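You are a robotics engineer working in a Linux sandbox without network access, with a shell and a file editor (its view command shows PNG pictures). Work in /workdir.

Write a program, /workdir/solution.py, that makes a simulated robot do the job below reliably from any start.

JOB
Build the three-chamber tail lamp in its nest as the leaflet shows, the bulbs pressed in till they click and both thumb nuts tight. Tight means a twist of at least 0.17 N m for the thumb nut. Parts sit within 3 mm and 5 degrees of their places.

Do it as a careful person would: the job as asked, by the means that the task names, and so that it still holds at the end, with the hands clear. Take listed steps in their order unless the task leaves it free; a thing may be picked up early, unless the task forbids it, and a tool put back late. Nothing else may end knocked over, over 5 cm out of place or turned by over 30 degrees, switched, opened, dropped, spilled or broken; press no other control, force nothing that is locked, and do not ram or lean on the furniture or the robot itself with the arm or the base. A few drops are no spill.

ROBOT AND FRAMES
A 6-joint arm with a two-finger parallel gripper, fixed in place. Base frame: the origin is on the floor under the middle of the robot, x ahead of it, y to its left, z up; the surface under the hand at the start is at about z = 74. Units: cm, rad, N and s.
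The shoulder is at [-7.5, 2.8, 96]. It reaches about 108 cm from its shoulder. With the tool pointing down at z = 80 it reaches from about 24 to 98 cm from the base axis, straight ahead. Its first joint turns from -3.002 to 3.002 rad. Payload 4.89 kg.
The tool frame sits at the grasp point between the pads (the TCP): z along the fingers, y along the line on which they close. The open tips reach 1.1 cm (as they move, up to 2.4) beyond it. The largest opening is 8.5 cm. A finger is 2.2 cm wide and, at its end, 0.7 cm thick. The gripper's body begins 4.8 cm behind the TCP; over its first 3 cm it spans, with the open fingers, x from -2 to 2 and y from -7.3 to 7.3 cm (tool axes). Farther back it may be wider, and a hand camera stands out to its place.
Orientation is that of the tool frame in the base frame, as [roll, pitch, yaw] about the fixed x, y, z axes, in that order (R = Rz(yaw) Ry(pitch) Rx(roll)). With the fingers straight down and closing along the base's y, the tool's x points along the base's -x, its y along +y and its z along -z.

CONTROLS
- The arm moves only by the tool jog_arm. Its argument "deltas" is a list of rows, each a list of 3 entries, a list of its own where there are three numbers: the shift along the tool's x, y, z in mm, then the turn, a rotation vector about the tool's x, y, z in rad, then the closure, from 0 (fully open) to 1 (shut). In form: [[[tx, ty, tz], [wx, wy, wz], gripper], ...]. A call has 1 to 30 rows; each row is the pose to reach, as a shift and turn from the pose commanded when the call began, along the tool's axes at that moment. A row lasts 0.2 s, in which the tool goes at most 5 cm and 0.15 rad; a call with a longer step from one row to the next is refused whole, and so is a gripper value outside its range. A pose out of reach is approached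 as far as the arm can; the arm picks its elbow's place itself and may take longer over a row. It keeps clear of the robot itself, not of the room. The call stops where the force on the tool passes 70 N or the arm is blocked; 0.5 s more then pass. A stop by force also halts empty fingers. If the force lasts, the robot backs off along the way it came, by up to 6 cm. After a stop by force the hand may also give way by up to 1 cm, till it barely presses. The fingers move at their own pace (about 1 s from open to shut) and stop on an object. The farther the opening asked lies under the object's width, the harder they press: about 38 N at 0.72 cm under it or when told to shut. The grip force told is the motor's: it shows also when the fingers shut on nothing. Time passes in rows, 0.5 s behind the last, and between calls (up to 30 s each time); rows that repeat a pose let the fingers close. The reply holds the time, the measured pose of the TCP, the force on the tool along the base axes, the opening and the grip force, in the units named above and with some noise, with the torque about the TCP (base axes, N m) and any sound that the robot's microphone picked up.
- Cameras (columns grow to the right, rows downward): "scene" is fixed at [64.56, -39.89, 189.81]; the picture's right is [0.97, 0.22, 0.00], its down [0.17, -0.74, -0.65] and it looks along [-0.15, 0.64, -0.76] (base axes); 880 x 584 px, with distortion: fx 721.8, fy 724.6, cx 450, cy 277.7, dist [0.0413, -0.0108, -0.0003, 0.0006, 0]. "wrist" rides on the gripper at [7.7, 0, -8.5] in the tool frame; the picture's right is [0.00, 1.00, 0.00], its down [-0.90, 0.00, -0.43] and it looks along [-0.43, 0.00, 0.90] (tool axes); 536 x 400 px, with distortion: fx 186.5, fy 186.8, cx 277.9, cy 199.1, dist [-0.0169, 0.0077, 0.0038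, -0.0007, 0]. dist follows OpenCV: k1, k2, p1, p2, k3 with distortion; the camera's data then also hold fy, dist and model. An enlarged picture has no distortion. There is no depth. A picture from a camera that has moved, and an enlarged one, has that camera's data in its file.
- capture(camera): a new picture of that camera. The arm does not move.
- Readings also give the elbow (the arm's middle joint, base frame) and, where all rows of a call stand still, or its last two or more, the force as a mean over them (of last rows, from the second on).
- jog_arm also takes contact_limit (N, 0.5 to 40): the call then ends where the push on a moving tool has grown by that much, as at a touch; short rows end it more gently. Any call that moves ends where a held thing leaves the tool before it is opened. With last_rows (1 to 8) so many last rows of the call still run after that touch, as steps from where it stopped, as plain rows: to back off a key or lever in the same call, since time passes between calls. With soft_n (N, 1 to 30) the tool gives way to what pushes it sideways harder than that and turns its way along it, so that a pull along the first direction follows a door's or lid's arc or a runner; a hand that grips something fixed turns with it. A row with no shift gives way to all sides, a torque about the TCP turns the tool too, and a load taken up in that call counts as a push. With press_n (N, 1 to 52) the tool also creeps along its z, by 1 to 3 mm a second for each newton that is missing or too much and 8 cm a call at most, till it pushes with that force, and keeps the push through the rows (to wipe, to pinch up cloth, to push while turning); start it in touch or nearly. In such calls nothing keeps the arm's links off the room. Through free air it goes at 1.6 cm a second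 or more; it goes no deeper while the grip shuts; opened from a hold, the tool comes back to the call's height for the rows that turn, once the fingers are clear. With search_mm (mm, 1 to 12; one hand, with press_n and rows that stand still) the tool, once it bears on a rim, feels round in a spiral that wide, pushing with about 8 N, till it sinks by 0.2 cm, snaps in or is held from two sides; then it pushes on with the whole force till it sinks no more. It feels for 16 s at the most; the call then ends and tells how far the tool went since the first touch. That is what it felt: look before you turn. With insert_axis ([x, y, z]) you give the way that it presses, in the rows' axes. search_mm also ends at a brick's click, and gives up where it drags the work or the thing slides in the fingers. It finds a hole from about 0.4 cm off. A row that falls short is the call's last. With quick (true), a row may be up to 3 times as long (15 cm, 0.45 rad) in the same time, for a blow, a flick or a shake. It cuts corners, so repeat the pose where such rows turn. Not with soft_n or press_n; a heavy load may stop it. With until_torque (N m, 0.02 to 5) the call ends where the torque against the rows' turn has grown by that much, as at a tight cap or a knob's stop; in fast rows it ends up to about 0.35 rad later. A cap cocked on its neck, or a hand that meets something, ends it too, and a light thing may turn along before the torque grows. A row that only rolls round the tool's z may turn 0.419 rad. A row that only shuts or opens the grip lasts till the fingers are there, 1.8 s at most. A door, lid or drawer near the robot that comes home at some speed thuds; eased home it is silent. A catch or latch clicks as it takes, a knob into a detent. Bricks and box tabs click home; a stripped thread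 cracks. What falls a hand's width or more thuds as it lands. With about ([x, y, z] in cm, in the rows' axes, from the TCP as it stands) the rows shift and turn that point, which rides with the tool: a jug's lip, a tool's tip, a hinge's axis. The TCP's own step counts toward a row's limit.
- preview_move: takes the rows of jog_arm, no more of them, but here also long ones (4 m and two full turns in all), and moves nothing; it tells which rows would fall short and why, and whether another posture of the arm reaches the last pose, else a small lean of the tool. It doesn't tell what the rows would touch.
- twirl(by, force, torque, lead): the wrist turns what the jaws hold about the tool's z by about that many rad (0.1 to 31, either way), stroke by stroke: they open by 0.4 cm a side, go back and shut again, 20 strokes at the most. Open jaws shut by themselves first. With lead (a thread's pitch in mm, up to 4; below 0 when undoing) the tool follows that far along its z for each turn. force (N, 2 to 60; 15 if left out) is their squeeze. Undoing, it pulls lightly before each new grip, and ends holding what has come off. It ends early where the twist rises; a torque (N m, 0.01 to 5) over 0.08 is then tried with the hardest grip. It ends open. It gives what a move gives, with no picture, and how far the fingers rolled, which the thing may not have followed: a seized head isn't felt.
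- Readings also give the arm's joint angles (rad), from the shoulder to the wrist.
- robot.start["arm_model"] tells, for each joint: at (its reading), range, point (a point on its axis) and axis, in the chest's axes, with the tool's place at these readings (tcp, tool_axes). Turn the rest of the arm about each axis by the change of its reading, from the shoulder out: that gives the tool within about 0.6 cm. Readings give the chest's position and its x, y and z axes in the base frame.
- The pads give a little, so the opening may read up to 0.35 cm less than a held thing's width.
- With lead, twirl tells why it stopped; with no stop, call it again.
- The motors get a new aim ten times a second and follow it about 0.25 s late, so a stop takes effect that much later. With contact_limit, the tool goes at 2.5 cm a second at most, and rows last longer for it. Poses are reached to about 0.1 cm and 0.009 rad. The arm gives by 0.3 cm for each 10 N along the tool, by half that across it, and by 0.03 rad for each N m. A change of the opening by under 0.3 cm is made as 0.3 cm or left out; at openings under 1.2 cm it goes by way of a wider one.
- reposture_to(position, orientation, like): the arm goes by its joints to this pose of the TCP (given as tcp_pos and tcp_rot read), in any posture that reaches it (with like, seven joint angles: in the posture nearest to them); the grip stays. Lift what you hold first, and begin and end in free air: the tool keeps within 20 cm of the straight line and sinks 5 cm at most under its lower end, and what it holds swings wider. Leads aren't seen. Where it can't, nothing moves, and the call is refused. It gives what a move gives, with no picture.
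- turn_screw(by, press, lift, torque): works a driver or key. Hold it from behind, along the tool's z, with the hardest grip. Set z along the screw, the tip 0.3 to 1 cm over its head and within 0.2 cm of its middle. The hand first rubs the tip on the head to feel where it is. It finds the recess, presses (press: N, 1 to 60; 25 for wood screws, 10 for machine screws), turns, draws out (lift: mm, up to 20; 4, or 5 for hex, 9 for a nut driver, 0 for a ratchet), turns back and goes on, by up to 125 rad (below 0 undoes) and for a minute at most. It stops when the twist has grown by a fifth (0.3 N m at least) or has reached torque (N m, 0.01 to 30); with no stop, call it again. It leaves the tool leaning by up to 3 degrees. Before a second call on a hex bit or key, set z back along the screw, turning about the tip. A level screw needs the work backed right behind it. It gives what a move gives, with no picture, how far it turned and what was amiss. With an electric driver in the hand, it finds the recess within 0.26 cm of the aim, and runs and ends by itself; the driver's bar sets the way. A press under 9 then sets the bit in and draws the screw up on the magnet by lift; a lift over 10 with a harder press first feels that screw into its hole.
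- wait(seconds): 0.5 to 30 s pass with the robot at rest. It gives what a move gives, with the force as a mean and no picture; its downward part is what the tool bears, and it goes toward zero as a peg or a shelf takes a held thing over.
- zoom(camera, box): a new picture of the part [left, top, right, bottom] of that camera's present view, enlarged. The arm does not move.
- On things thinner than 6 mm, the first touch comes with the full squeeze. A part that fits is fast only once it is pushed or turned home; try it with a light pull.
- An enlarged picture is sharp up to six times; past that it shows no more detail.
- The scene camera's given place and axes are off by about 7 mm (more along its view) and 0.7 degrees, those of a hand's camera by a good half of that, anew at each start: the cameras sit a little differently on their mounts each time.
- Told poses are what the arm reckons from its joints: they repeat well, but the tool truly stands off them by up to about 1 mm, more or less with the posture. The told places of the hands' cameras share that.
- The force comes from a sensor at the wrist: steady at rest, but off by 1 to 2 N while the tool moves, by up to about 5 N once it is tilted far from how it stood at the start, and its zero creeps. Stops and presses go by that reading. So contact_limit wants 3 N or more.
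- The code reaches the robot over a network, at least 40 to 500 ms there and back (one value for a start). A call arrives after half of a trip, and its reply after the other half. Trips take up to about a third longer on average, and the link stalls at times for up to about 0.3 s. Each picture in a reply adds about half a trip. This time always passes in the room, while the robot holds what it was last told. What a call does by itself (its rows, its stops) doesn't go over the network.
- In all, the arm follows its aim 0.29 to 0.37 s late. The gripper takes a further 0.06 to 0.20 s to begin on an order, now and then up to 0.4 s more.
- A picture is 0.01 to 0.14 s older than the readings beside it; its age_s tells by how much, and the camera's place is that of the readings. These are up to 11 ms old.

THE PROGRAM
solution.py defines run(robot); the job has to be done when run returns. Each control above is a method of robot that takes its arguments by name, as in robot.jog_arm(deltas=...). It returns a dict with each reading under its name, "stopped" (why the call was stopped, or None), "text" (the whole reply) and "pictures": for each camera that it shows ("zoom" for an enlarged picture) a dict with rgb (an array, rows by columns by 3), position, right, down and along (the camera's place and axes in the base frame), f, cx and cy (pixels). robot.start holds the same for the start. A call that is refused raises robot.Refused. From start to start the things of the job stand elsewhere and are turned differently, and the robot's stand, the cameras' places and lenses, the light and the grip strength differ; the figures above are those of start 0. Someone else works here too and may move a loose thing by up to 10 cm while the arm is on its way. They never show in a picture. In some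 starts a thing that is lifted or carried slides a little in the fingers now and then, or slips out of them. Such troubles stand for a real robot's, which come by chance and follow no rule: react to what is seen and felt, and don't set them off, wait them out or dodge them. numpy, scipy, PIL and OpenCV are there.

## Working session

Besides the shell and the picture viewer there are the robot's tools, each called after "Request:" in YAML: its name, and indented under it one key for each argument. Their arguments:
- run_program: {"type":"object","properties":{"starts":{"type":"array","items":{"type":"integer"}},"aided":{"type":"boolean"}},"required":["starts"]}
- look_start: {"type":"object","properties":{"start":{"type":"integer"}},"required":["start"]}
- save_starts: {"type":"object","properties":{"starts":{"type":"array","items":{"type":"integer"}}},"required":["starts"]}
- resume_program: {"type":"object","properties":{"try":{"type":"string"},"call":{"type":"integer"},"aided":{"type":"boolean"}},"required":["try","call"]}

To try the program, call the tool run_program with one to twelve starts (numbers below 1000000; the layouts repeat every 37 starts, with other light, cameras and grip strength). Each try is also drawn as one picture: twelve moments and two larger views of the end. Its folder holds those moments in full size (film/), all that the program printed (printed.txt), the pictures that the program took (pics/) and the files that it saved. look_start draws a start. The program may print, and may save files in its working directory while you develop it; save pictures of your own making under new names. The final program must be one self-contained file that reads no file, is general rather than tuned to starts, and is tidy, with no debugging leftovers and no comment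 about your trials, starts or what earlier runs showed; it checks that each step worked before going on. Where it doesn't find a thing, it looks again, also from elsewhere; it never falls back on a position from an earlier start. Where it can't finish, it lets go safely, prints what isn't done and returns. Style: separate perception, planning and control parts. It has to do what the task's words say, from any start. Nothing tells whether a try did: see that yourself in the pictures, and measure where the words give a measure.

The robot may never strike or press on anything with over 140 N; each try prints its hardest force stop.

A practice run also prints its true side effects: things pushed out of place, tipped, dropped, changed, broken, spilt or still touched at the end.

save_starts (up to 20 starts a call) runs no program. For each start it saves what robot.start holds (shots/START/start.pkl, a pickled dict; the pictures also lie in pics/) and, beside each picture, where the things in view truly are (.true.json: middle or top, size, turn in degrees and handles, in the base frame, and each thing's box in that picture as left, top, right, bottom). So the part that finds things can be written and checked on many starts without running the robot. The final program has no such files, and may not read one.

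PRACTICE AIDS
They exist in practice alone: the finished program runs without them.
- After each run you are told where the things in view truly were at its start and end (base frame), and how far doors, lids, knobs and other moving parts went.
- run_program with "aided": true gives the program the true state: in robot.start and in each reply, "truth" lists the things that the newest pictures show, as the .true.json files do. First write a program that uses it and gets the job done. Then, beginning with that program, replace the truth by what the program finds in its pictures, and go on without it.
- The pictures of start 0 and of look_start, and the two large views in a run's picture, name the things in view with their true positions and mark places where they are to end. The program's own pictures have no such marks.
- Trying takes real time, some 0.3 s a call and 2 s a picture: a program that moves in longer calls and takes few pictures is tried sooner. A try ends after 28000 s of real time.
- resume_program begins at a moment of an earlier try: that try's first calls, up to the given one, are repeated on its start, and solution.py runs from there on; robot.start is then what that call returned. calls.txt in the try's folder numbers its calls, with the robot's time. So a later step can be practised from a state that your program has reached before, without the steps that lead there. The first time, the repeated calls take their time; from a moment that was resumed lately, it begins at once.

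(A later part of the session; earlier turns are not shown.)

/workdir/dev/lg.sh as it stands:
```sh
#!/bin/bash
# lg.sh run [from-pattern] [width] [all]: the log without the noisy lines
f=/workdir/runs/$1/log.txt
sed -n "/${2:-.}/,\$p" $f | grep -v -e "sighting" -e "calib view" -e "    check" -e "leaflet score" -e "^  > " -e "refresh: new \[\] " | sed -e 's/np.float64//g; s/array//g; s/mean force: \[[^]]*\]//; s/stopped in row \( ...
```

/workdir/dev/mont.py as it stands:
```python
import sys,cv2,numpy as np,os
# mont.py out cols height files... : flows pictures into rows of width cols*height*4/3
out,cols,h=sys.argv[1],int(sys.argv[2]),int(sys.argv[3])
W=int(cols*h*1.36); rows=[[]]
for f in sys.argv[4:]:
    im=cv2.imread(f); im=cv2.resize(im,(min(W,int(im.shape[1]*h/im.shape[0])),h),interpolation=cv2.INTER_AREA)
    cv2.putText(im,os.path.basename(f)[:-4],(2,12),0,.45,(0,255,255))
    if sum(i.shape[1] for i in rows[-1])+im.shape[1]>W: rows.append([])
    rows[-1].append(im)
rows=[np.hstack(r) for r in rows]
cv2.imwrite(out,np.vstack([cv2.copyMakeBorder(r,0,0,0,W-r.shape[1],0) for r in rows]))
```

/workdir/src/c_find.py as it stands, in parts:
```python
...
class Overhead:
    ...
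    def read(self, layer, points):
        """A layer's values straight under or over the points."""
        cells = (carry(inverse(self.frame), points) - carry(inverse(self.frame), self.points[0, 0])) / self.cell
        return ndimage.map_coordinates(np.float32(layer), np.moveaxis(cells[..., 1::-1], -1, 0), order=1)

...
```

```bash
cd /workdir; dev/lg.sh 018_start2 "CHECKPOINT step 9" 260 | grep -v -e wait0 -e "^pick" -e pre-grasp -e "^located"| sed "s/{'by.*'lead': 1}//"; echo; for r in 018_start1 018_start2; do grep -h -e "   held" -e "^in hand" runs/$r/log.txt | paste - - - | sed 's/  */ /g; s/held //g' | cut -c1-190; done
```

```text
CHECKPOINT step 9 call 314
 #322 t613.9 jog_a19 {'cl': 5} [39.57, 37.96, 76.8] F [0.5, 0.5, 0.4] w 3.8 0.1
 held steady 0.86 [-0.012 0.038 -0.003] [-0.002 0. -0.004]
 held loose 0.88 [ 0.037 0.05 -0.039] [-0.012 0.022 -0. ]
in hand nut 0.86 
 held steady 0.85 [0.002 0.002 0. ] [ 0. 0. -0.008]
 held loose 0.86 [ 0.053 0.011 -0.041] [-0.01 0.019 -0.004]
in hand nut 0.85 
 #330 t629.5 jog_a19 {'cl': 3} [37.0, 60.72, 82.29] F [0.5, 0.7, 1.0] w 2.39 21.1 TOUCH
lowered to 0.745 force [0.5 0.7 1. ]
 #331 t631.8 jog_a8 {'press_n': 4} [37.0, 60.72, 82.26] F [0.7, 0.0, 3.4] w 2.39 21.5 
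pressed 0.7151055374053499 [-0.023 0.005]
NUT centred call 334 0.6251055374053465
 #335 t664.7 twirl0  [36.96, 60.69, 82.18] F [1.1, 0.7, -0.1] w 3.51 0.0 fingers rolled: 6.301 strokes: 4
twirled 0.6348983587905082 [-0.022 -0.035] [ 0.008 0.005 -1. ] 0.106
 #337 t694.7 twirl0  [36.89, 60.69, 82.13] F [0.3, -0.6, 0.5] w 3.51 0.2 fingers rolled: 6.301 strokes: 4
twirled 0.5850540233877553 [-0.092 -0.035] [ 0.016 0.007 -1. ] 0.124
 #339 t725.0 twirl0  [36.77, 60.61, 82.15] F [0.3, 0.2, 0.3] w 3.51 0.1 fingers rolled: 6.301 strokes: 4
twirled 0.6053215201177693 [-0.212 -0.115] [ 0.026 0. -1. ] 0.145
 #341 t755.6 twirl0  [36.77, 60.66, 82.3] F [0.9, 0.6, 0.3] w 3.51 0.0 fingers rolled: 6.301 strokes: 4
twirled 0.7560194086177603 [-0.212 -0.065] [ 0.034 -0.014 -0.999] 0.175
 #343 t785.8 twirl0  [36.74, 60.61, 82.42] F [0.4, 1.2, 0.2] w 3.51 0.1 fingers rolled: 6.301 strokes: 4
twirled 0.8771097553047156 [-0.242 -0.115] [ 0.042 -0.024 -0.999] 0.195
 #345 t806.2 twirl0  [36.32, 60.75, 82.92] F [0.9, -0.1, 1.3] w 0.0 35.0 fingers rolled: 2.443 strokes: 2 stopped: the grip shut on nothing
twirled 1.3801666835483815 [-0.662 0.025] [ 0.064 -0.024 -0.998] -0.49
CHECKPOINT step 10 call 349
 #357 t825.9 jog_a20 {'cl': 5} [67.04, 19.34, 76.75] F [0.5, 0.6, 0.6] w 3.8 0.0
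 held steady 0.85 [-0.027 0.026 -0.002] [ 0. -0. 0.001]
 held loose 0.87 [ 0.017 0.024 -0.042] [-0.001 0.012 -0.005]
in hand nut 0.85 
 held steady 0.85 [ 0.007 0.002 -0.002] [ 0.001 0.001 -0.006]
 held loose 0.87 [ 0.055 -0. -0.045] [-0.001 0.016 -0.01 ]
in hand nut 0.85 
 #365 t839.6 jog_a19 {'cl': 3} [53.64, 43.95, 82.54] F [1.3, 1.0, 0.4] w 2.39 22.4 TOUCH
lowered to 1.048 force [1.3 1. 0.4]
 #366 t841.9 jog_a8 {'press_n': 4} [53.62, 43.95, 82.09] F [0.5, -0.3, 4.6] w 2.39 22.2 
pressed 0.5980395986326101 [-0.011 -0. ]
NUT centred call 370 0.4780395986326056
 #371 t876.9 twirl0  [53.64, 43.96, 81.95] F [0.8, 0.6, 0.0] w 3.55 0.2 fingers rolled: 6.301 strokes: 4
twirled 0.45827360475766454 [ 0.028 -0.019] [-0.002 0.009 -1. ] -0.003
 #373 t907.1 twirl0  [53.55, 43.95, 81.93] F [0.8, 1.1, 0.0] w 3.55 0.1 fingers rolled: 6.301 strokes: 4
twirled 0.4389471386255366 [-0.062 -0.029] [-0.001 0.02 -1. ] 0.007
 #375 t938.9 twirl0  [53.65, 43.94, 81.92] F [0.9, 0.5, 0.0] w 3.55 0.2 fingers rolled: 6.301 strokes: 4
twirled 0.42910462636440627 [ 0.038 -0.039] [-0.002 0.021 -1. ] 0.019
 #377 t969.8 twirl0  [53.64, 43.97, 81.91] F [0.9, 0.3, 0.2] w 3.55 0.1 fingers rolled: 6.301 strokes: 4
twirled 0.4190595070812151 [ 0.028 -0.009] [-0.003 0.021 -1. ] 0.033
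 #379 t1001.9 twirl0  [53.52, 43.94, 81.97] F [0.9, 0.9, -0.7] w 3.55 0.2 fingers rolled: 6.301 strokes: 4
twirled 0.4793883703706996 [-0.092 -0.039] [-0.002 0.025 -1. ] 0.042
 #381 t1039.5 twirl0  [53.56, 43.93, 81.99] F [0.7, 1.1, -0.3] w 3.55 0.1 fingers rolled: 5.777 strokes: 5 stopped: the twist at the wrist rose to the torque asked for
twirled 0.4999792998318213 [-0.052 -0.049] [-0.007 0.029 -1. ] 0.113
CHECKPOINT step 100 call 385

 steady 0.82 [-0.033 0.044 -0. ] [ 0. -0.005 -0.006]	 loose 0.83 [-0.034 0.043 -0.006] [ 0.002 -0.005 -0.006]	in hand reflector 0.82 
 steady 0.84 [-0.008 0.027 0.003] [-0. -0.002 0.003]	 loose 0.84 [-0.012 0.027 0.013] [-0.002 -0.003 0.003]	in hand reflector 0.84 
 steady 0.8 [ 0.026 0.06 -0.002] [ 0. -0.005 -0.011]	 loose 0.79 [ 0.029 0.058 -0.012] [ 0.002 -0.011 -0.01 ]	in hand orange bulb 0.8 
 steady 0.9 [ 0.002 0.001 -0.002] [ 0.001 -0.001 0.002]	 loose 0.92 [-0.035 0.015 0.103] [-0.001 0.027 -0.007]	in hand orange bulb 0.9 
 steady 0.86 [-0.017 0.061 0.003] [ 0. 0.001 -0.006]	 loose 0.86 [-0.027 0.061 0.02 ] [ 0. 0.004 -0.006]	in hand orange bulb 0.86 
 steady 0.81 [-0.004 -0.007 0.003] [ 0. -0. 0.004]	 loose 0.84 [ 0.045 0.003 -0.092] [ 0.005 -0.003 0. ]	in hand orange bulb 0.81 
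 steady 0.9 [0.084 0.068 0.005] [ 0.003 -0.007 0.013]	 loose 0.87 [0.049 0.065 0.067] [ 0. -0.025 0.014]	in hand clear bulb 0.9 
 steady 0.76 [-0.003 0. 0.003] [ 0.001 -0.006 0.001]	 loose 0.77 [-0.066 -0.006 0.114] [-0.005 -0.02 0.001]	in hand clear bulb 0.76 
 steady 0.93 [-0.118 0.047 -0.012] [-0.001 0.004 -0.005]	 loose 0.95 [-0.081 0.048 -0.077] [-0.001 0.008 -0.005]	in hand clear bulb 0.93 
 steady 0.77 [ 0.211 -0.004 0.005] [ 0.001 -0.002 0.008]	 loose 0.81 [ 0.144 -0. 0.124] [ 0.002 -0.029 0.003]	in hand clear bulb 0.81 SLID
 steady 0.94 [ 0.057 0.052 -0.001] [ 0. 0.005 -0.005]	 loose 0.94 [ 0.057 0.053 -0.005] [ 0.002 0.006 -0.005]	in hand gasket 0.94 
 steady 0.91 [0.01 0.007 0.007] [ 0.001 -0.001 -0.001]	 loose 0.91 [0.007 0.008 0.024] [ 0.006 -0.001 -0.001]	in hand gasket 0.91 
 steady 0.76 [-0.017 0.056 0.002] [-0.003 0.001 -0.002]	 loose 0.9 [-0.044 0.057 0.083] [-0.005 0.008 0.004]	in hand orange lens 0.9 SLID
 steady 0.9 [ 0.003 -0.003 -0. ] [0.001 0.001 0.003]	 loose 0.9 [ 0.003 -0.004 -0.001] [0.001 0.001 0.002]	in hand orange lens 0.9 
 steady 0.79 [-0.025 0.055 0.004] [ 0.001 0.001 -0.015]	 loose 0.78 [-0.035 0.052 0.017] [ 0.004 0.001 -0.011]	in hand red lens 0.79 
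 steady 0.78 [-0.01 -0.013 0.009] [-0. -0.002 0.008]	 loose 0.75 [-0.044 -0.012 0.046] [-0.006 -0.005 0.018]	in hand red lens 0.78 
 steady 0.75 [-0.011 0.062 0.006] [-0. -0.007 0.001]	 loose 0.85 [-0.033 0.062 0.087] [-0.007 0.001 0.006]	in hand white lens 0.75 
 steady 0.82 [-0.009 0.072 -0.008] [-0. 0.004 0.001]	 loose 0.82 [ 0.01 0.068 -0.061] [-0.001 0.009 -0. ]	in hand reflector 0.82 
 steady 0.84 [ 0.005 -0.011 0.001] [0. 0.003 0.003]	 loose 0.85 [ 0. -0.018 0.054] [ 0.001 -0.012 0.001]	in hand reflector 0.84 
 steady 0.96 [-0.034 0.033 0.008] [-0. 0.004 0.021]	 loose 0.97 [-0.083 0.035 0.076] [-0.001 -0.008 0.022]	in hand orange bulb 0.96 
 steady 0.88 [-0.006 0.01 0.007] [-0.001 0.003 0.001]	 loose 0.92 [-0.057 0.006 0.062] [-0.005 0.002 -0.002]	in hand orange bulb 0.88 
 steady 0.85 [-0.128 0.018 0. ] [0.002 0. 0.012]	 loose 0.86 [-0.133 0.019 0.01 ] [0.01 0.011 0.018]	in hand orange bulb 0.85 
 steady 0.84 [-0.007 0. 0.001] [ 0.002 -0.001 0.004]	 loose 0.92 [ 0.006 -0.001 -0.021] [ 0.018 -0.031 0.018]	in hand orange bulb 0.84 
 steady 0.88 [-0.187 0.035 -0.01 ] [0. 0.004 0.008]	 loose 0.95 [-0.128 0.043 -0.129] [-0.002 0.01 0.001]	in hand clear bulb 0.88 
 steady 0.88 [ 0. -0.002 -0.01 ] [-0.001 -0.002 0. ]	 loose 0.88 [ 0.057 0.006 -0.116] [-0.001 -0.012 -0.007]	in hand clear bulb 0.88 
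 steady 0.96 [ 0.022 0.033 -0.007] [-0.001 0.001 0.011]	 loose 0.96 [ 0.037 0.033 -0.028] [-0.003 0.002 0.011]	in hand clear bulb 0.96 
 steady 0.96 [ 0.002 0.002 -0.005] [-0.002 -0.002 -0. ]	 loose 0.96 [ 0.011 0.002 -0.019] [-0.004 -0.002 -0. ]	in hand clear bulb 0.96 
 steady 0.95 [-0.048 0.038 0.001] [-0.002 -0.004 0.001]	 loose 0.95 [-0.056 0.037 0.011] [-0.006 -0.014 -0.002]	in hand clear bulb 0.95 
 steady 0.85 [-0.005 -0.002 0. ] [ 0.001 -0.002 0.001]	 loose 0.86 [-0.007 -0.002 0.001] [ 0.001 -0.006 0.001]	in hand clear bulb 0.85 
 steady 0.92 [ 0.051 0.035 -0.005] [0. 0.003 0.001]	 loose 0.93 [ 0.054 0.036 -0.017] [0. 0.003 0.001]	in hand gasket 0.92 
 steady 0.95 [ 0.004 -0.01 0.002] [ 0.001 0.001 -0. ]	 loose 0.95 [ 0.001 -0.009 0.009] [ 0.004 0.001 -0. ]	in hand gasket 0.95 
 steady 0.87 [0. 0.033 0.013] [ 0.001 -0.006 0. ]	 loose 0.91 [-0.021 0.03 0.063] [ 0. -0.004 0.003]	in hand orange lens 0.87 
 steady 0.88 [-0.006 -0.005 0.014] [ 0.001 0.001 -0.002]	 loose 0.9 [-0.021 -0.005 0.052] [ 0.001 0.003 -0.003]	in hand orange lens 0.88 
 steady 0.88 [-0.058 0.034 0.004] [-0.003 0. 0.002]	 loose 0.87 [-0.063 0.04 0.011] [-0.006 0. 0.003]	in hand red lens 0.88 
 steady 0.87 [0.004 0.002 0.002] [-0.002 0.001 0.001]	 loose 0.88 [0.002 0.004 0.005] [-0.003 0.001 0.003]	in hand red lens 0.87 
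 steady 0.88 [-0.013 0.029 0.01 ] [0.003 0.001 0.007]	 loose 0.87 [-0.022 0.028 0.033] [0.003 0.003 0.001]	in hand white lens 0.88 
 steady 0.91 [-0.002 -0.003 0.007] [0.001 0.001 0.002]	 loose 0.9 [-0.007 -0.005 0.017] [0.002 0.002 0.001]	in hand white lens 0.91 
 steady 0.93 [ 0.006 0.033 -0.002] [ 0. 0.002 -0.002]	 loose 0.95 [ 0.021 0.035 -0.028] [ 0. 0.003 -0.002]	in hand bezel 0.93 
 steady 0.94 [-0. -0.02 -0.002] [-0. -0. 0.]	 loose 0.94 [ 0.003 -0.017 -0.016] [-0.002 -0.001 0. ]	in hand bezel 0.94 
 steady 0.86 [-0.012 0.038 -0.003] [-0.002 0. -0.004]	 loose 0.88 [ 0.037 0.05 -0.039] [-0.012 0.022 -0. ]	in hand nut 0.86 
 steady 0.85 [0.002 0.002 0. ] [ 0. 0. -0.008]	 loose 0.86 [ 0.053 0.011 -0.041] [-0.01 0.019 -0.004]	in hand nut 0.85 
 steady 0.85 [-0.027 0.026 -0.002] [ 0. -0. 0.001]	 loose 0.87 [ 0.017 0.024 -0.042] [-0.001 0.012 -0.005]	in hand nut 0.85 
 steady 0.85 [ 0.007 0.002 -0.002] [ 0.001 0.001 -0.006]	 loose 0.87 [ 0.055 -0. -0.045] [-0.001 0.016 -0.01 ]	in hand nut 0.85 
```

```bash
cd /workdir; for r in 018_start1 018_start2; do grep -h -e "^lowered" -e "^pressed" -e "^searched" -e "^touch" -e "^placed" -e CHECKP -e SETBACK -e "^park" -e search_mm runs/$r/log.txt | python3 -c "
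import sys,re
s=sys.stdin.read()
s=re.sub(r'(\d\.\d\d)\d+',r'\1',s); s=re.sub(r' +',' ',s); s=re.sub(r'pressed (\d+) (\S+) \[.*\]',r'p\1:\2',s); s=re.sub(r'pressed (\d+) (\S+) (\w)\w+',r'p\1:\2\3',s)
print(s.replace('\n',' | ').replace('CHECKPOINT step','\n'))"; done
```

```text
 0 call 32 | lowered to 0.00 force [-0.5 0.4 3.1] | p6:0.00 | p10:-0.00 | p15:-0.00 | placed [-0. 0.04 0.08] z[-0.00 -0.03 0.99] h-0.19 0.81 | 
 1 call 58 | park [23.34 61.84 75.06] z[ 0.66 0.74 -0.05 ] h144.85 | lowered to 0.03 force [ 0.8 -0.1 1.2] | lowered to 0.56 force [-0.9 -0.4 0.5] |  #98 t190.7 jog_a8 {'press_n': 4, 'search_mm': 3} [59.29, 51.43, 81.09] F [-3.5, 0.7, 5.0] T [0.1, 0.05, -0.09] w 1.89 16.4 mean force: [-1.27, -0.22, 3.58] the tool went since the first touch: [-0.13, -0.14, -0.01] | searched 0.10 [-0.09 0.12] | touch at 0.02 | p10:-0.00F | p20:-0.02F | p30:-0.13T | 
 2 call 111 | lowered to 0.25 force [ 0.6 0. -0.6] | touch at 0.03 | p10:0.00F | p20:-0.12T | 
 3 call 141 | lowered to 0.33 force [-1.1 -0.3 0.9] | touch at 0.01 | p10:-0.01F | p20:-0.12T | 
 4 call 178 | lowered to 1.15 force [ 0.4 -1. 1.3] | p6:1.14 | p10:0.97 | p15:0.12 | p20:-0.00 | placed [ 0.01 0.08 -0.01] z[0.00 0.00 1. ] h-0.20 0.85 | 
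 5 call 203 | lowered to 0.00 force [-0.1 -0.9 3.1] | p6:0.00 | p10:-0.03 | p15:-0.04 | placed [ 0.10 -0.01 0.27] z[-0.01 -0.00 1. ] h-0.18 1.0 | 
 6 call 229 | lowered to -0.01 force [-1.2 0. 2.1] | p6:-0.05 | p10:-0.07 | p15:-0.07 | placed [-0.02 -0.08 0.22] z[-0.00 0.00 1. ] h0.15 1.0 | 
 7 call 254 | SETBACK the move was stopped: stopped in row 7: the held thing left the tool; the commanded pose is now the measured one | 

 0 call 32 | lowered to 0.07 force [0.8 0.6 1.2] | p6:0.07 | p10:0.04 | p15:0.03 | placed [-0.01 -0.00 0.05] z[-0.00 -0.02 1. ] h0.16 0.84 | 
 1 call 55 | park [32.42 52.25 74.98] z[-0.20 -0.97 -0.05 ] h-5.23 | lowered to 0.02 force [0. 0.2 0.2] | lowered to 0.60 force [0.2 1.9 2.1] |  #97 t178.9 jog_a8 {'press_n': 4, 'search_mm': 3} [41.68, 54.87, 81.14] F [0.8, 1.4, 2.6] T [-0.25, 0.05, 0.13] w 1.88 16.1 mean force: [-0.45, 0.74, 5.23] the tool went since the first touch: [-0.03, -0.11, -0.45] stopped in row 8: it sank and bears again, or is held from two sides; the commanded pose is now the measured one | searched 0.15 [-0.06 0.19] | touch at 0.02 | p10:-0.02F | p20:-0.13T | 
 2 call 108 | lowered to 0.29 force [-0.1 -0.3 0.3] | touch at 0.04 | p10:0.00F | p20:-0.02F | p30:-0.11T | 
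 3 call 139 | park [27.21 57.79 74.98] z[ 0.64 0.76 -0.05 ] h146.50 | lowered to 0.03 force [-0.2 0.6 2.1] | lowered to 0.26 force [0.1 0.7 0.3] | touch at 0.08 | p10:0.00F | p20:-0.00F | p30:-0.14T | 
 4 call 192 | lowered to 1.22 force [0.7 1.1 0.8] | p6:1.21 | p10:1.14 | p15:0.56 | p20:0.36 | p25:0.27 | placed [-0.02 0.19 0.34] z[0.02 0.00 1. ] h-0.29 0.86 | 
 5 call 218 | lowered to 0.66 force [0.2 0.8 1.1] | p6:0.62 | p10:0.58 | p15:0.49 | p20:-0.11 | placed [-0.01 0.12 -0.01] z[-0.01 -0.02 1. ] h0.07 0.55 | 
 6 call 242 | lowered to 0.41 force [0.8 1. 1.4] | p6:0.39 | p10:0.38 | p15:0.30 | p20:-0.23 | placed [0.10 0.05 0.61] z[-0.01 0.01 1. ] h-0.22 0.99 | 
 7 call 266 | lowered to 0.28 force [0.9 0. 0.6] | p6:0.26 | p10:0.19 | p15:-0.04 | placed [0.09 0.06 0.45] z[-0.02 0.00 1. ] h0.23 0.97 | 
 8 call 289 | lowered to 3.00 force [0.8 0.1 0.3] | p6:3.00 | p10:2.91 | p15:2.71 | p20:2.17 | p25:1.19 | placed [ 0.00 -0.11 -0.05] z[-0.01 -0.00 1. ] h0.06 0.12 | 
 9 call 314 | lowered to 0.74 force [0.5 0.7 1. ] | pressed 0.71 [-0.02 0.00] | 
 10 call 349 | lowered to 1.04 force [1.3 1. 0.4] | pressed 0.59 [-0.01 -0. ] | 
 100 call 385 | 
```

```bash
cd /workdir; dev/lg.sh 018_start2 "CHECKPOINT step 8" 200 all | sed -n '1,/CHECKPOINT step 9/p' | tail -22; dev/lg.sh 018_start2 "CHECKPOINT step 4" 200 all | sed -n '1,/CHECKPOINT step 5/p' | tail -19; ls runs/018_start2/*placed* runs/018_start2/*held_bezel*; python3 dev/mont.py dev/v.png 3 400 $(ls runs/018_start2/*placed* | tail -5) $(ls runs/018_start2/*held_bezel* | tail -1)
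```

```text
 held steady 0.94 [-0. -0.02 -0.002] [-0. -0. 0.]
 held loose 0.94 [ 0.003 -0.017 -0.016] [-0.002 -0.001 0. ]
in hand bezel 0.94 
 #303 t578.2 jog_a2 [45.29, 52.32, 83.84] F [0.6, -0.1, -0.6] T [0.0, 0.1, 0.02] w 5.6 19.7
 #304 t580.6 jog_a29 {'cl': 5} [45.31, 52.26, 82.77] F [0.8, 0.1, 0.3] T [-0.01, 0.13, 0.0] w 5.6 19.8 TOUCH
lowered to 3.006 force [0.8 0.1 0.3]
 #305 t583.0 jog_a8 {'press_n': 6} [45.33, 52.29, 82.77] F [0.5, -0.2, 4.4] T [-0.07, -0.03, -0.02] w 5.6 19.8 
pressed 6 3.006 [0.085 0.006]
 #306 t585.3 jog_a8 {'press_n': 10} [45.34, 52.31, 82.68] F [0.9, -0.2, 9.4] T [-0.09, -0.14, -0.01] w 5.6 20.3 
pressed 10 2.916 [0.083 0.033]
 #307 t587.7 jog_a8 {'press_n': 15} [45.33, 52.34, 82.48] F [-0.7, -1.7, 15.3] T [-0.05, -0.08, 0.08] w 5.6 20.3 
pressed 15 2.716 [0.049 0.047]
 #308 t590.0 jog_a8 {'press_n': 20} [45.31, 52.35, 81.94] F [-2.9, -1.2, 17.2] T [-0.26, 0.08, 0.04] w 5.6 18.8 
pressed 20 2.176 [0.021 0.033]
 #309 t592.4 jog_a8 {'press_n': 25} [45.31, 52.33, 80.96] F [-0.7, -1.7, 17.2] T [-0.06, -0.02, 0.05] w 5.6 18.6 
pressed 25 1.196 [0.038 0.026]
 #310 t594.8 jog_a3 [45.3, 52.32, 80.95] F [-0.1, 0.6, 0.5] T [-0.1, -0.02, 0.01] w 6.29 0.1 
 #311 t596.7 jog_a6 [45.26, 52.32, 84.66] F [-0.4, 0.5, -0.2] T [-0.07, -0.07, -0.01] w 6.29 0.1
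 #312 t600.5 jog_a15 [49.18, 57.46, 88.41] F [-0.6, 0.4, 0.3] T [-0.07, -0.11, 0.01] w 6.29 0.2
placed [ 0.007 -0.112 -0.053] z[-0.015 -0.003 1. ] h0.06 0.12129383638466575
 #314 t601.7 wait0 {'seconds': 0.5} [49.18, 57.45, 88.41] F [-0.7, 0.4, 0.3] T [-0.05, -0.11, 0.02] w 6.29 0.0 
CHECKPOINT step 9 call 314
 #207 t388.2 jog_a2 [45.28, 52.29, 83.06] F [0.2, 0.6, -0.5] T [-0.08, 0.03, 0.01] w 5.6 16.9
 #208 t393.2 jog_a29 {'cl': 5} [45.34, 52.32, 80.29] F [0.7, 1.1, 0.8] T [-0.15, 0.07, 0.01] w 5.6 17.0 TOUCH
lowered to 1.22 force [0.7 1.1 0.8]
 #209 t395.5 jog_a8 {'press_n': 6} [45.34, 52.32, 80.28] F [-0.2, 0.0, 5.2] T [-0.14, 0.09, 0.02] w 5.6 17.2 
pressed 6 1.21 [-0.021 0.04 ]
 #210 t398.0 jog_a8 {'press_n': 10} [45.38, 52.34, 80.21] F [-0.4, -0.7, 8.2] T [-0.06, 0.25, 0.11] w 5.6 17.0 
pressed 10 1.14 [-0.014 0.075]
 #211 t400.3 jog_a8 {'press_n': 15} [45.42, 52.34, 79.63] F [1.2, -0.6, 11.5] T [-0.09, 0.25, 0.05] w 5.6 17.6 
pressed 15 0.56 [0.025 0.107]
 #212 t402.7 jog_a8 {'press_n': 20} [45.43, 52.34, 79.44] F [-1.3, 0.6, 20.6] T [-0.19, 0.2, 0.0] w 5.6 17.2 
pressed 20 0.369 [0.036 0.118]
 #213 t405.0 jog_a8 {'press_n': 25} [45.47, 52.36, 79.34] F [-1.5, -2.2, 24.7] T [-0.24, 0.14, 0.02] w 5.6 19.9 
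pressed 25 0.27 [0.052 0.17 ]
 #214 t407.4 jog_a3 [45.46, 52.35, 79.35] F [0.4, 1.0, 1.5] T [-0.15, 0.08, -0.01] w 6.33 0.1 
 #215 t409.4 jog_a6 [45.39, 52.28, 82.72] F [0.3, 1.0, 0.0] T [-0.14, 0.06, -0.01] w 6.33 0.1
 #216 t413.2 jog_a15 [49.07, 57.56, 87.68] F [0.1, -0.2, 0.7] T [0.04, -0.01, 0.0] w 6.33 0.0
placed [-0.029 0.191 0.349] z[0.027 0.001 1. ] h-0.29 0.8650278464523773
 #218 t414.4 wait0 {'seconds': 0.5} [49.08, 57.56, 87.7] F [-0.1, 0.0, 0.7] T [0.02, -0.04, 0.0] w 6.33 0.0 
CHECKPOINT step 5 call 218
runs/018_start2/ov005_placed.jpg
runs/018_start2/ov036_placed.jpg
runs/018_start2/ov041_placed.jpg
runs/018_start2/ov046_placed.jpg
runs/018_start2/ov051_placed.jpg
runs/018_start2/ov054_held_bezel.jpg
runs/018_start2/ov055_held_bezel.jpg
runs/018_start2/ov056_placed.jpg
```

View /workdir/dev/v.png

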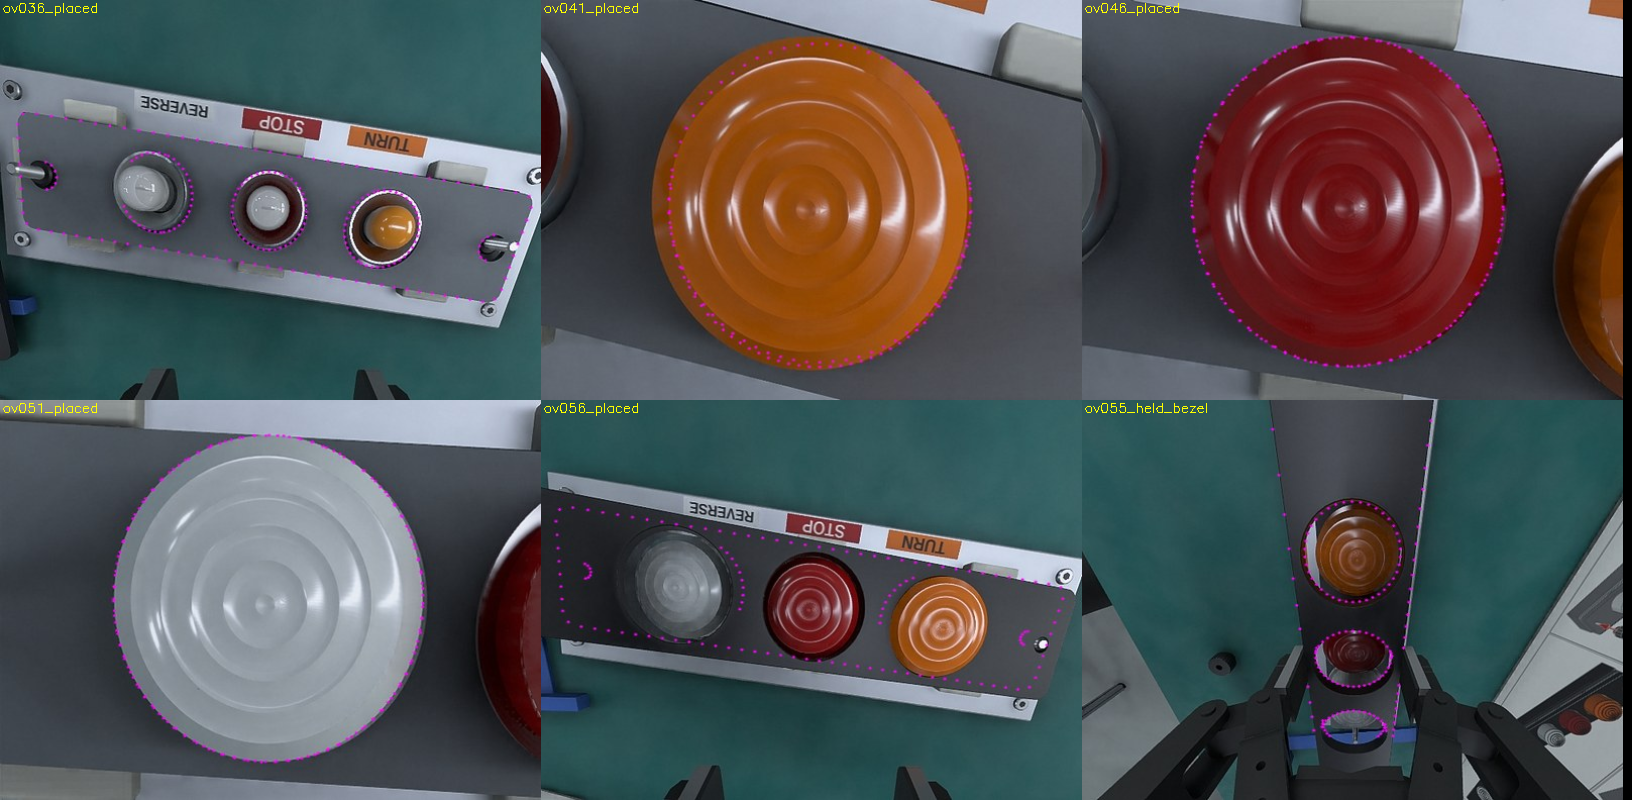

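```bash
cd /workdir; dev/lg.sh 018_start2 "CHECKPOINT step 2" 200 all | sed -n '1,/CHECKPOINT step 3/p' | grep "#" | cut -c1-150 | tail -22; sed -n '1,/^class Clearance/p' src/d_plan.py
```

```text
 #112 t206.2 jog_a12 [31.75, 66.92, 84.09] F [0.0, 1.6, 1.5] T [-0.28, -0.05, 0.08] w 0.0 35.0
 #114 t211.9 jog_a19 [30.41, 65.32, 81.04] F [0.9, 0.5, 1.9] T [-0.08, 0.29, 0.02] w 3.19 0.1
 #115 t213.2 jog_a3 [30.42, 65.33, 81.05] F [1.0, 0.6, 1.8] T [-0.08, 0.28, 0.01] w 3.19 0.2 
 #117 t214.5 jog_a2 [30.42, 65.33, 80.96] F [0.1, 1.0, 0.8] T [-0.09, 0.1, -0.07] w 3.19 0.1
 #118 t219.1 jog_a19 {'cl': 5} [30.51, 65.33, 76.51] F [0.8, 1.4, 1.6] T [-0.16, 0.25, -0.07] w 3.19 0.0
 #119 t220.8 jog_a3 [30.52, 65.33, 76.51] F [0.1, 0.6, 1.3] T [-0.07, 0.15, -0.04] w 1.96 16.9 
 #120 t222.9 jog_a6 [30.55, 65.33, 80.99] F [0.4, 0.9, 0.6] T [-0.07, 0.13, -0.07] w 1.96 16.3
 #122 t230.3 jog_a30 [42.35, 53.76, 86.01] F [-0.2, 0.6, 0.3] T [-0.02, 0.03, -0.04] w 1.96 17.0
 #123 t232.4 jog_a7 [43.7, 52.63, 84.11] F [0.4, 0.4, -0.3] T [-0.01, 0.04, -0.03] w 1.96 16.8
 #125 t233.8 jog_a2 [43.63, 52.69, 83.61] F [0.3, 0.1, 0.5] T [0.03, 0.09, 0.01] w 1.96 16.8
 #126 t235.1 jog_a3 [43.63, 52.69, 82.09] F [0.3, 0.5, -0.6] T [-0.02, -0.01, -0.03] w 1.96 16.6
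 #127 t239.5 jog_a18 {'cl': 4} [43.66, 52.67, 81.28] F [-0.1, -0.3, 0.3] T [0.07, 0.02, 0.03] w 1.96 16.4
 #128 t241.0 jog_a3 [43.66, 52.67, 81.28] F [-0.4, 0.1, 0.1] T [0.03, -0.03, 0.01] w 2.68 0.0 
 #129 t243.0 jog_a6 [43.65, 52.64, 85.76] F [0.0, 0.4, 0.5] T [0.0, 0.06, -0.02] w 2.68 0.1
 #130 t246.2 jog_a12 [45.36, 52.34, 85.44] F [-0.6, 0.7, -0.4] T [-0.11, -0.08, 0.01] w 0.0 35.9
 #131 t247.5 jog_a3 [45.35, 52.34, 85.45] F [-0.5, 0.4, -0.2] T [-0.09, -0.07, 0.02] w 0.0 35.6 
 #133 t253.5 jog_a26 {'cl': 4} [45.37, 52.36, 82.96] F [0.1, 0.8, 1.0] T [-0.11, 0.02, 0.01] w 0.0 35.8
 #134 t255.9 jog_a8 {'press_n': 10} [45.3, 52.34, 82.92] F [0.8, 1.2, 8.7] T [-0.02, 0.04, -0.01] w 0.0 33.8 
 #135 t258.2 jog_a8 {'press_n': 20} [45.35, 52.39, 82.89] F [-0.5, 0.4, 19.1] T [-0.06, 0.08, 0.0] w 0.0 33.8 
 #136 t260.6 jog_a8 {'press_n': 30} [45.33, 52.36, 82.8] F [-0.8, -0.3, 28.9] T [-0.15, 0.07, 0.0] w 0.0 33.4 heard: snap
 #137 t261.9 jog_a3 [45.18, 52.27, 84.37] F [-0.3, 0.9, -0.3] T [-0.14, -0.04, -0.01] w 0.0 35.1
 #139 t263.1 wait0 {'seconds': 0.5} [45.18, 52.27, 84.37] F [0.1, 0.7, 0.0] T [-0.11, 0.02, -0.01] w 0.0 35.5 
# ======================================================================================
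# Planning: kinematics, clearance and routes
# ======================================================================================

class Kinematics:
    """The arm's six turning joints, from the model that the robot gives at its start."""
    ELBOW_BEND = 0.3
    LIMIT_MARGIN = 0.06

    def __init__(self, start):
        model = start["arm_model"]
        self.moving = [i for i, axis in enumerate(model["axis"]) if np.linalg.norm(axis) > 0.5]
        self.home = np.array(model["at"])[self.moving]
        self.points = np.array(model["point"])[self.moving] + start["chest position"]
        self.axes = unit(np.array(model["axis"])[self.moving])
        self.limits = np.array(model["range"])[self.moving] + [self.LIMIT_MARGIN, -self.LIMIT_MARGIN]
        self.limits[2, 0] = self.ELBOW_BEND
        self.tool = make_pose(start["tcp_pos"], Rotation.from_euler("xyz", start["tcp_rot"]).as_matrix())

    def forward(self, joints):
        """For rows of joint angles: the tool's poses, and each joint's point and axis."""
        motion = np.tile(np.eye(4), (len(joints), 1, 1))
        points, axes = [], []
        for point, axis, angles in zip(self.points, self.axes, (joints - self.home).T):
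            points.append(motion[:, :3, :3] @ point + motion[:, :3, 3])
            axes.append(motion[:, :3, :3] @ axis)
            step = np.tile(np.eye(4), (len(joints), 1, 1))
            step[:, :3, :3] = turn(angles[:, None] * axis)
            step[:, :3, 3] = point - step[:, :3, :3] @ point
            motion = motion @ step
        return motion @ self.tool, np.stack(points, 1), np.stack(axes, 1)

    def solve(self, poses, seeds=None):
        """Joint angles for the poses in the arm's posture of the start, and which are within range."""
        poses = np.array(poses)
        if seeds is None:
            seeds = np.tile(self.home, (len(poses), 1))
            offsets = poses[:, :3, 3] - self.points[0]
            seeds[:, 0] += wrap(np.arctan2(offsets[:, 1], offsets[:, 0]) - heading(self.tool[:3, 3] - self.points[0]))
            left = turn_vector(self.forward(seeds)[0][:, :3, :3].transpose(0, 2, 1) @ poses[:, :3, :3])
            seeds[:, 5] += left[:, 2]
        joints = np.array(seeds)
        for _ in range(30):
            reached, points, axes = self.forward(joints)
            error = np.c_[poses[:, :3, 3] - reached[:, :3, 3],
                          30 * turn_vector(poses[:, :3, :3] @ reached[:, :3, :3].transpose(0, 2, 1))]
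            if np.abs(error).max() < 0.01:
                break
            rates = np.concatenate([np.cross(axes, reached[:, None, :3, 3] - points), 30 * axes], 2)
            step = np.linalg.solve(rates @ rates.transpose(0, 2, 1) + 0.5 * np.eye(6), rates @ error[..., None])[..., 0]
            joints += step / np.maximum(1, np.abs(step).max(1, keepdims=True) / 0.4)
            joints[:, 2] = np.maximum(joints[:, 2], 0.1)
        joints[:, 5] = wrap(joints[:, 5])
        within = ((joints > self.limits[:, 0]) & (joints < self.limits[:, 1])).all(1)
        return joints, within & (np.abs(error).max(1) < 0.05) & (np.abs(np.sin(joints[:, 4])) > 0.35)

    def reaches(self, poses):
        return self.solve(poses)[1]

    def outward(self, point):
        """The level direction from the arm's first axis to the point."""
        return level(heading(point - self.points[0]))


def surface_points(solid, spacing):
    points = []
    for a, b, c in solid.corners[ConvexHull(solid.corners).simplices]:
        count = int(np.ceil(max(np.linalg.norm(b - a), np.linalg.norm(c - a), np.linalg.norm(c - b)) / spacing))
        shares = np.array([(i, j) for i in range(count + 1) for j in range(count + 1 - i)]) / count
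        points.append(a + shares @ np.array([b - a, c - a]))
    points = np.vstack([solid.corners] + points)
    return points[np.unique(np.round(points / spacing * 1.5), axis=0, return_index=True)[1]]


class Clearance:
```

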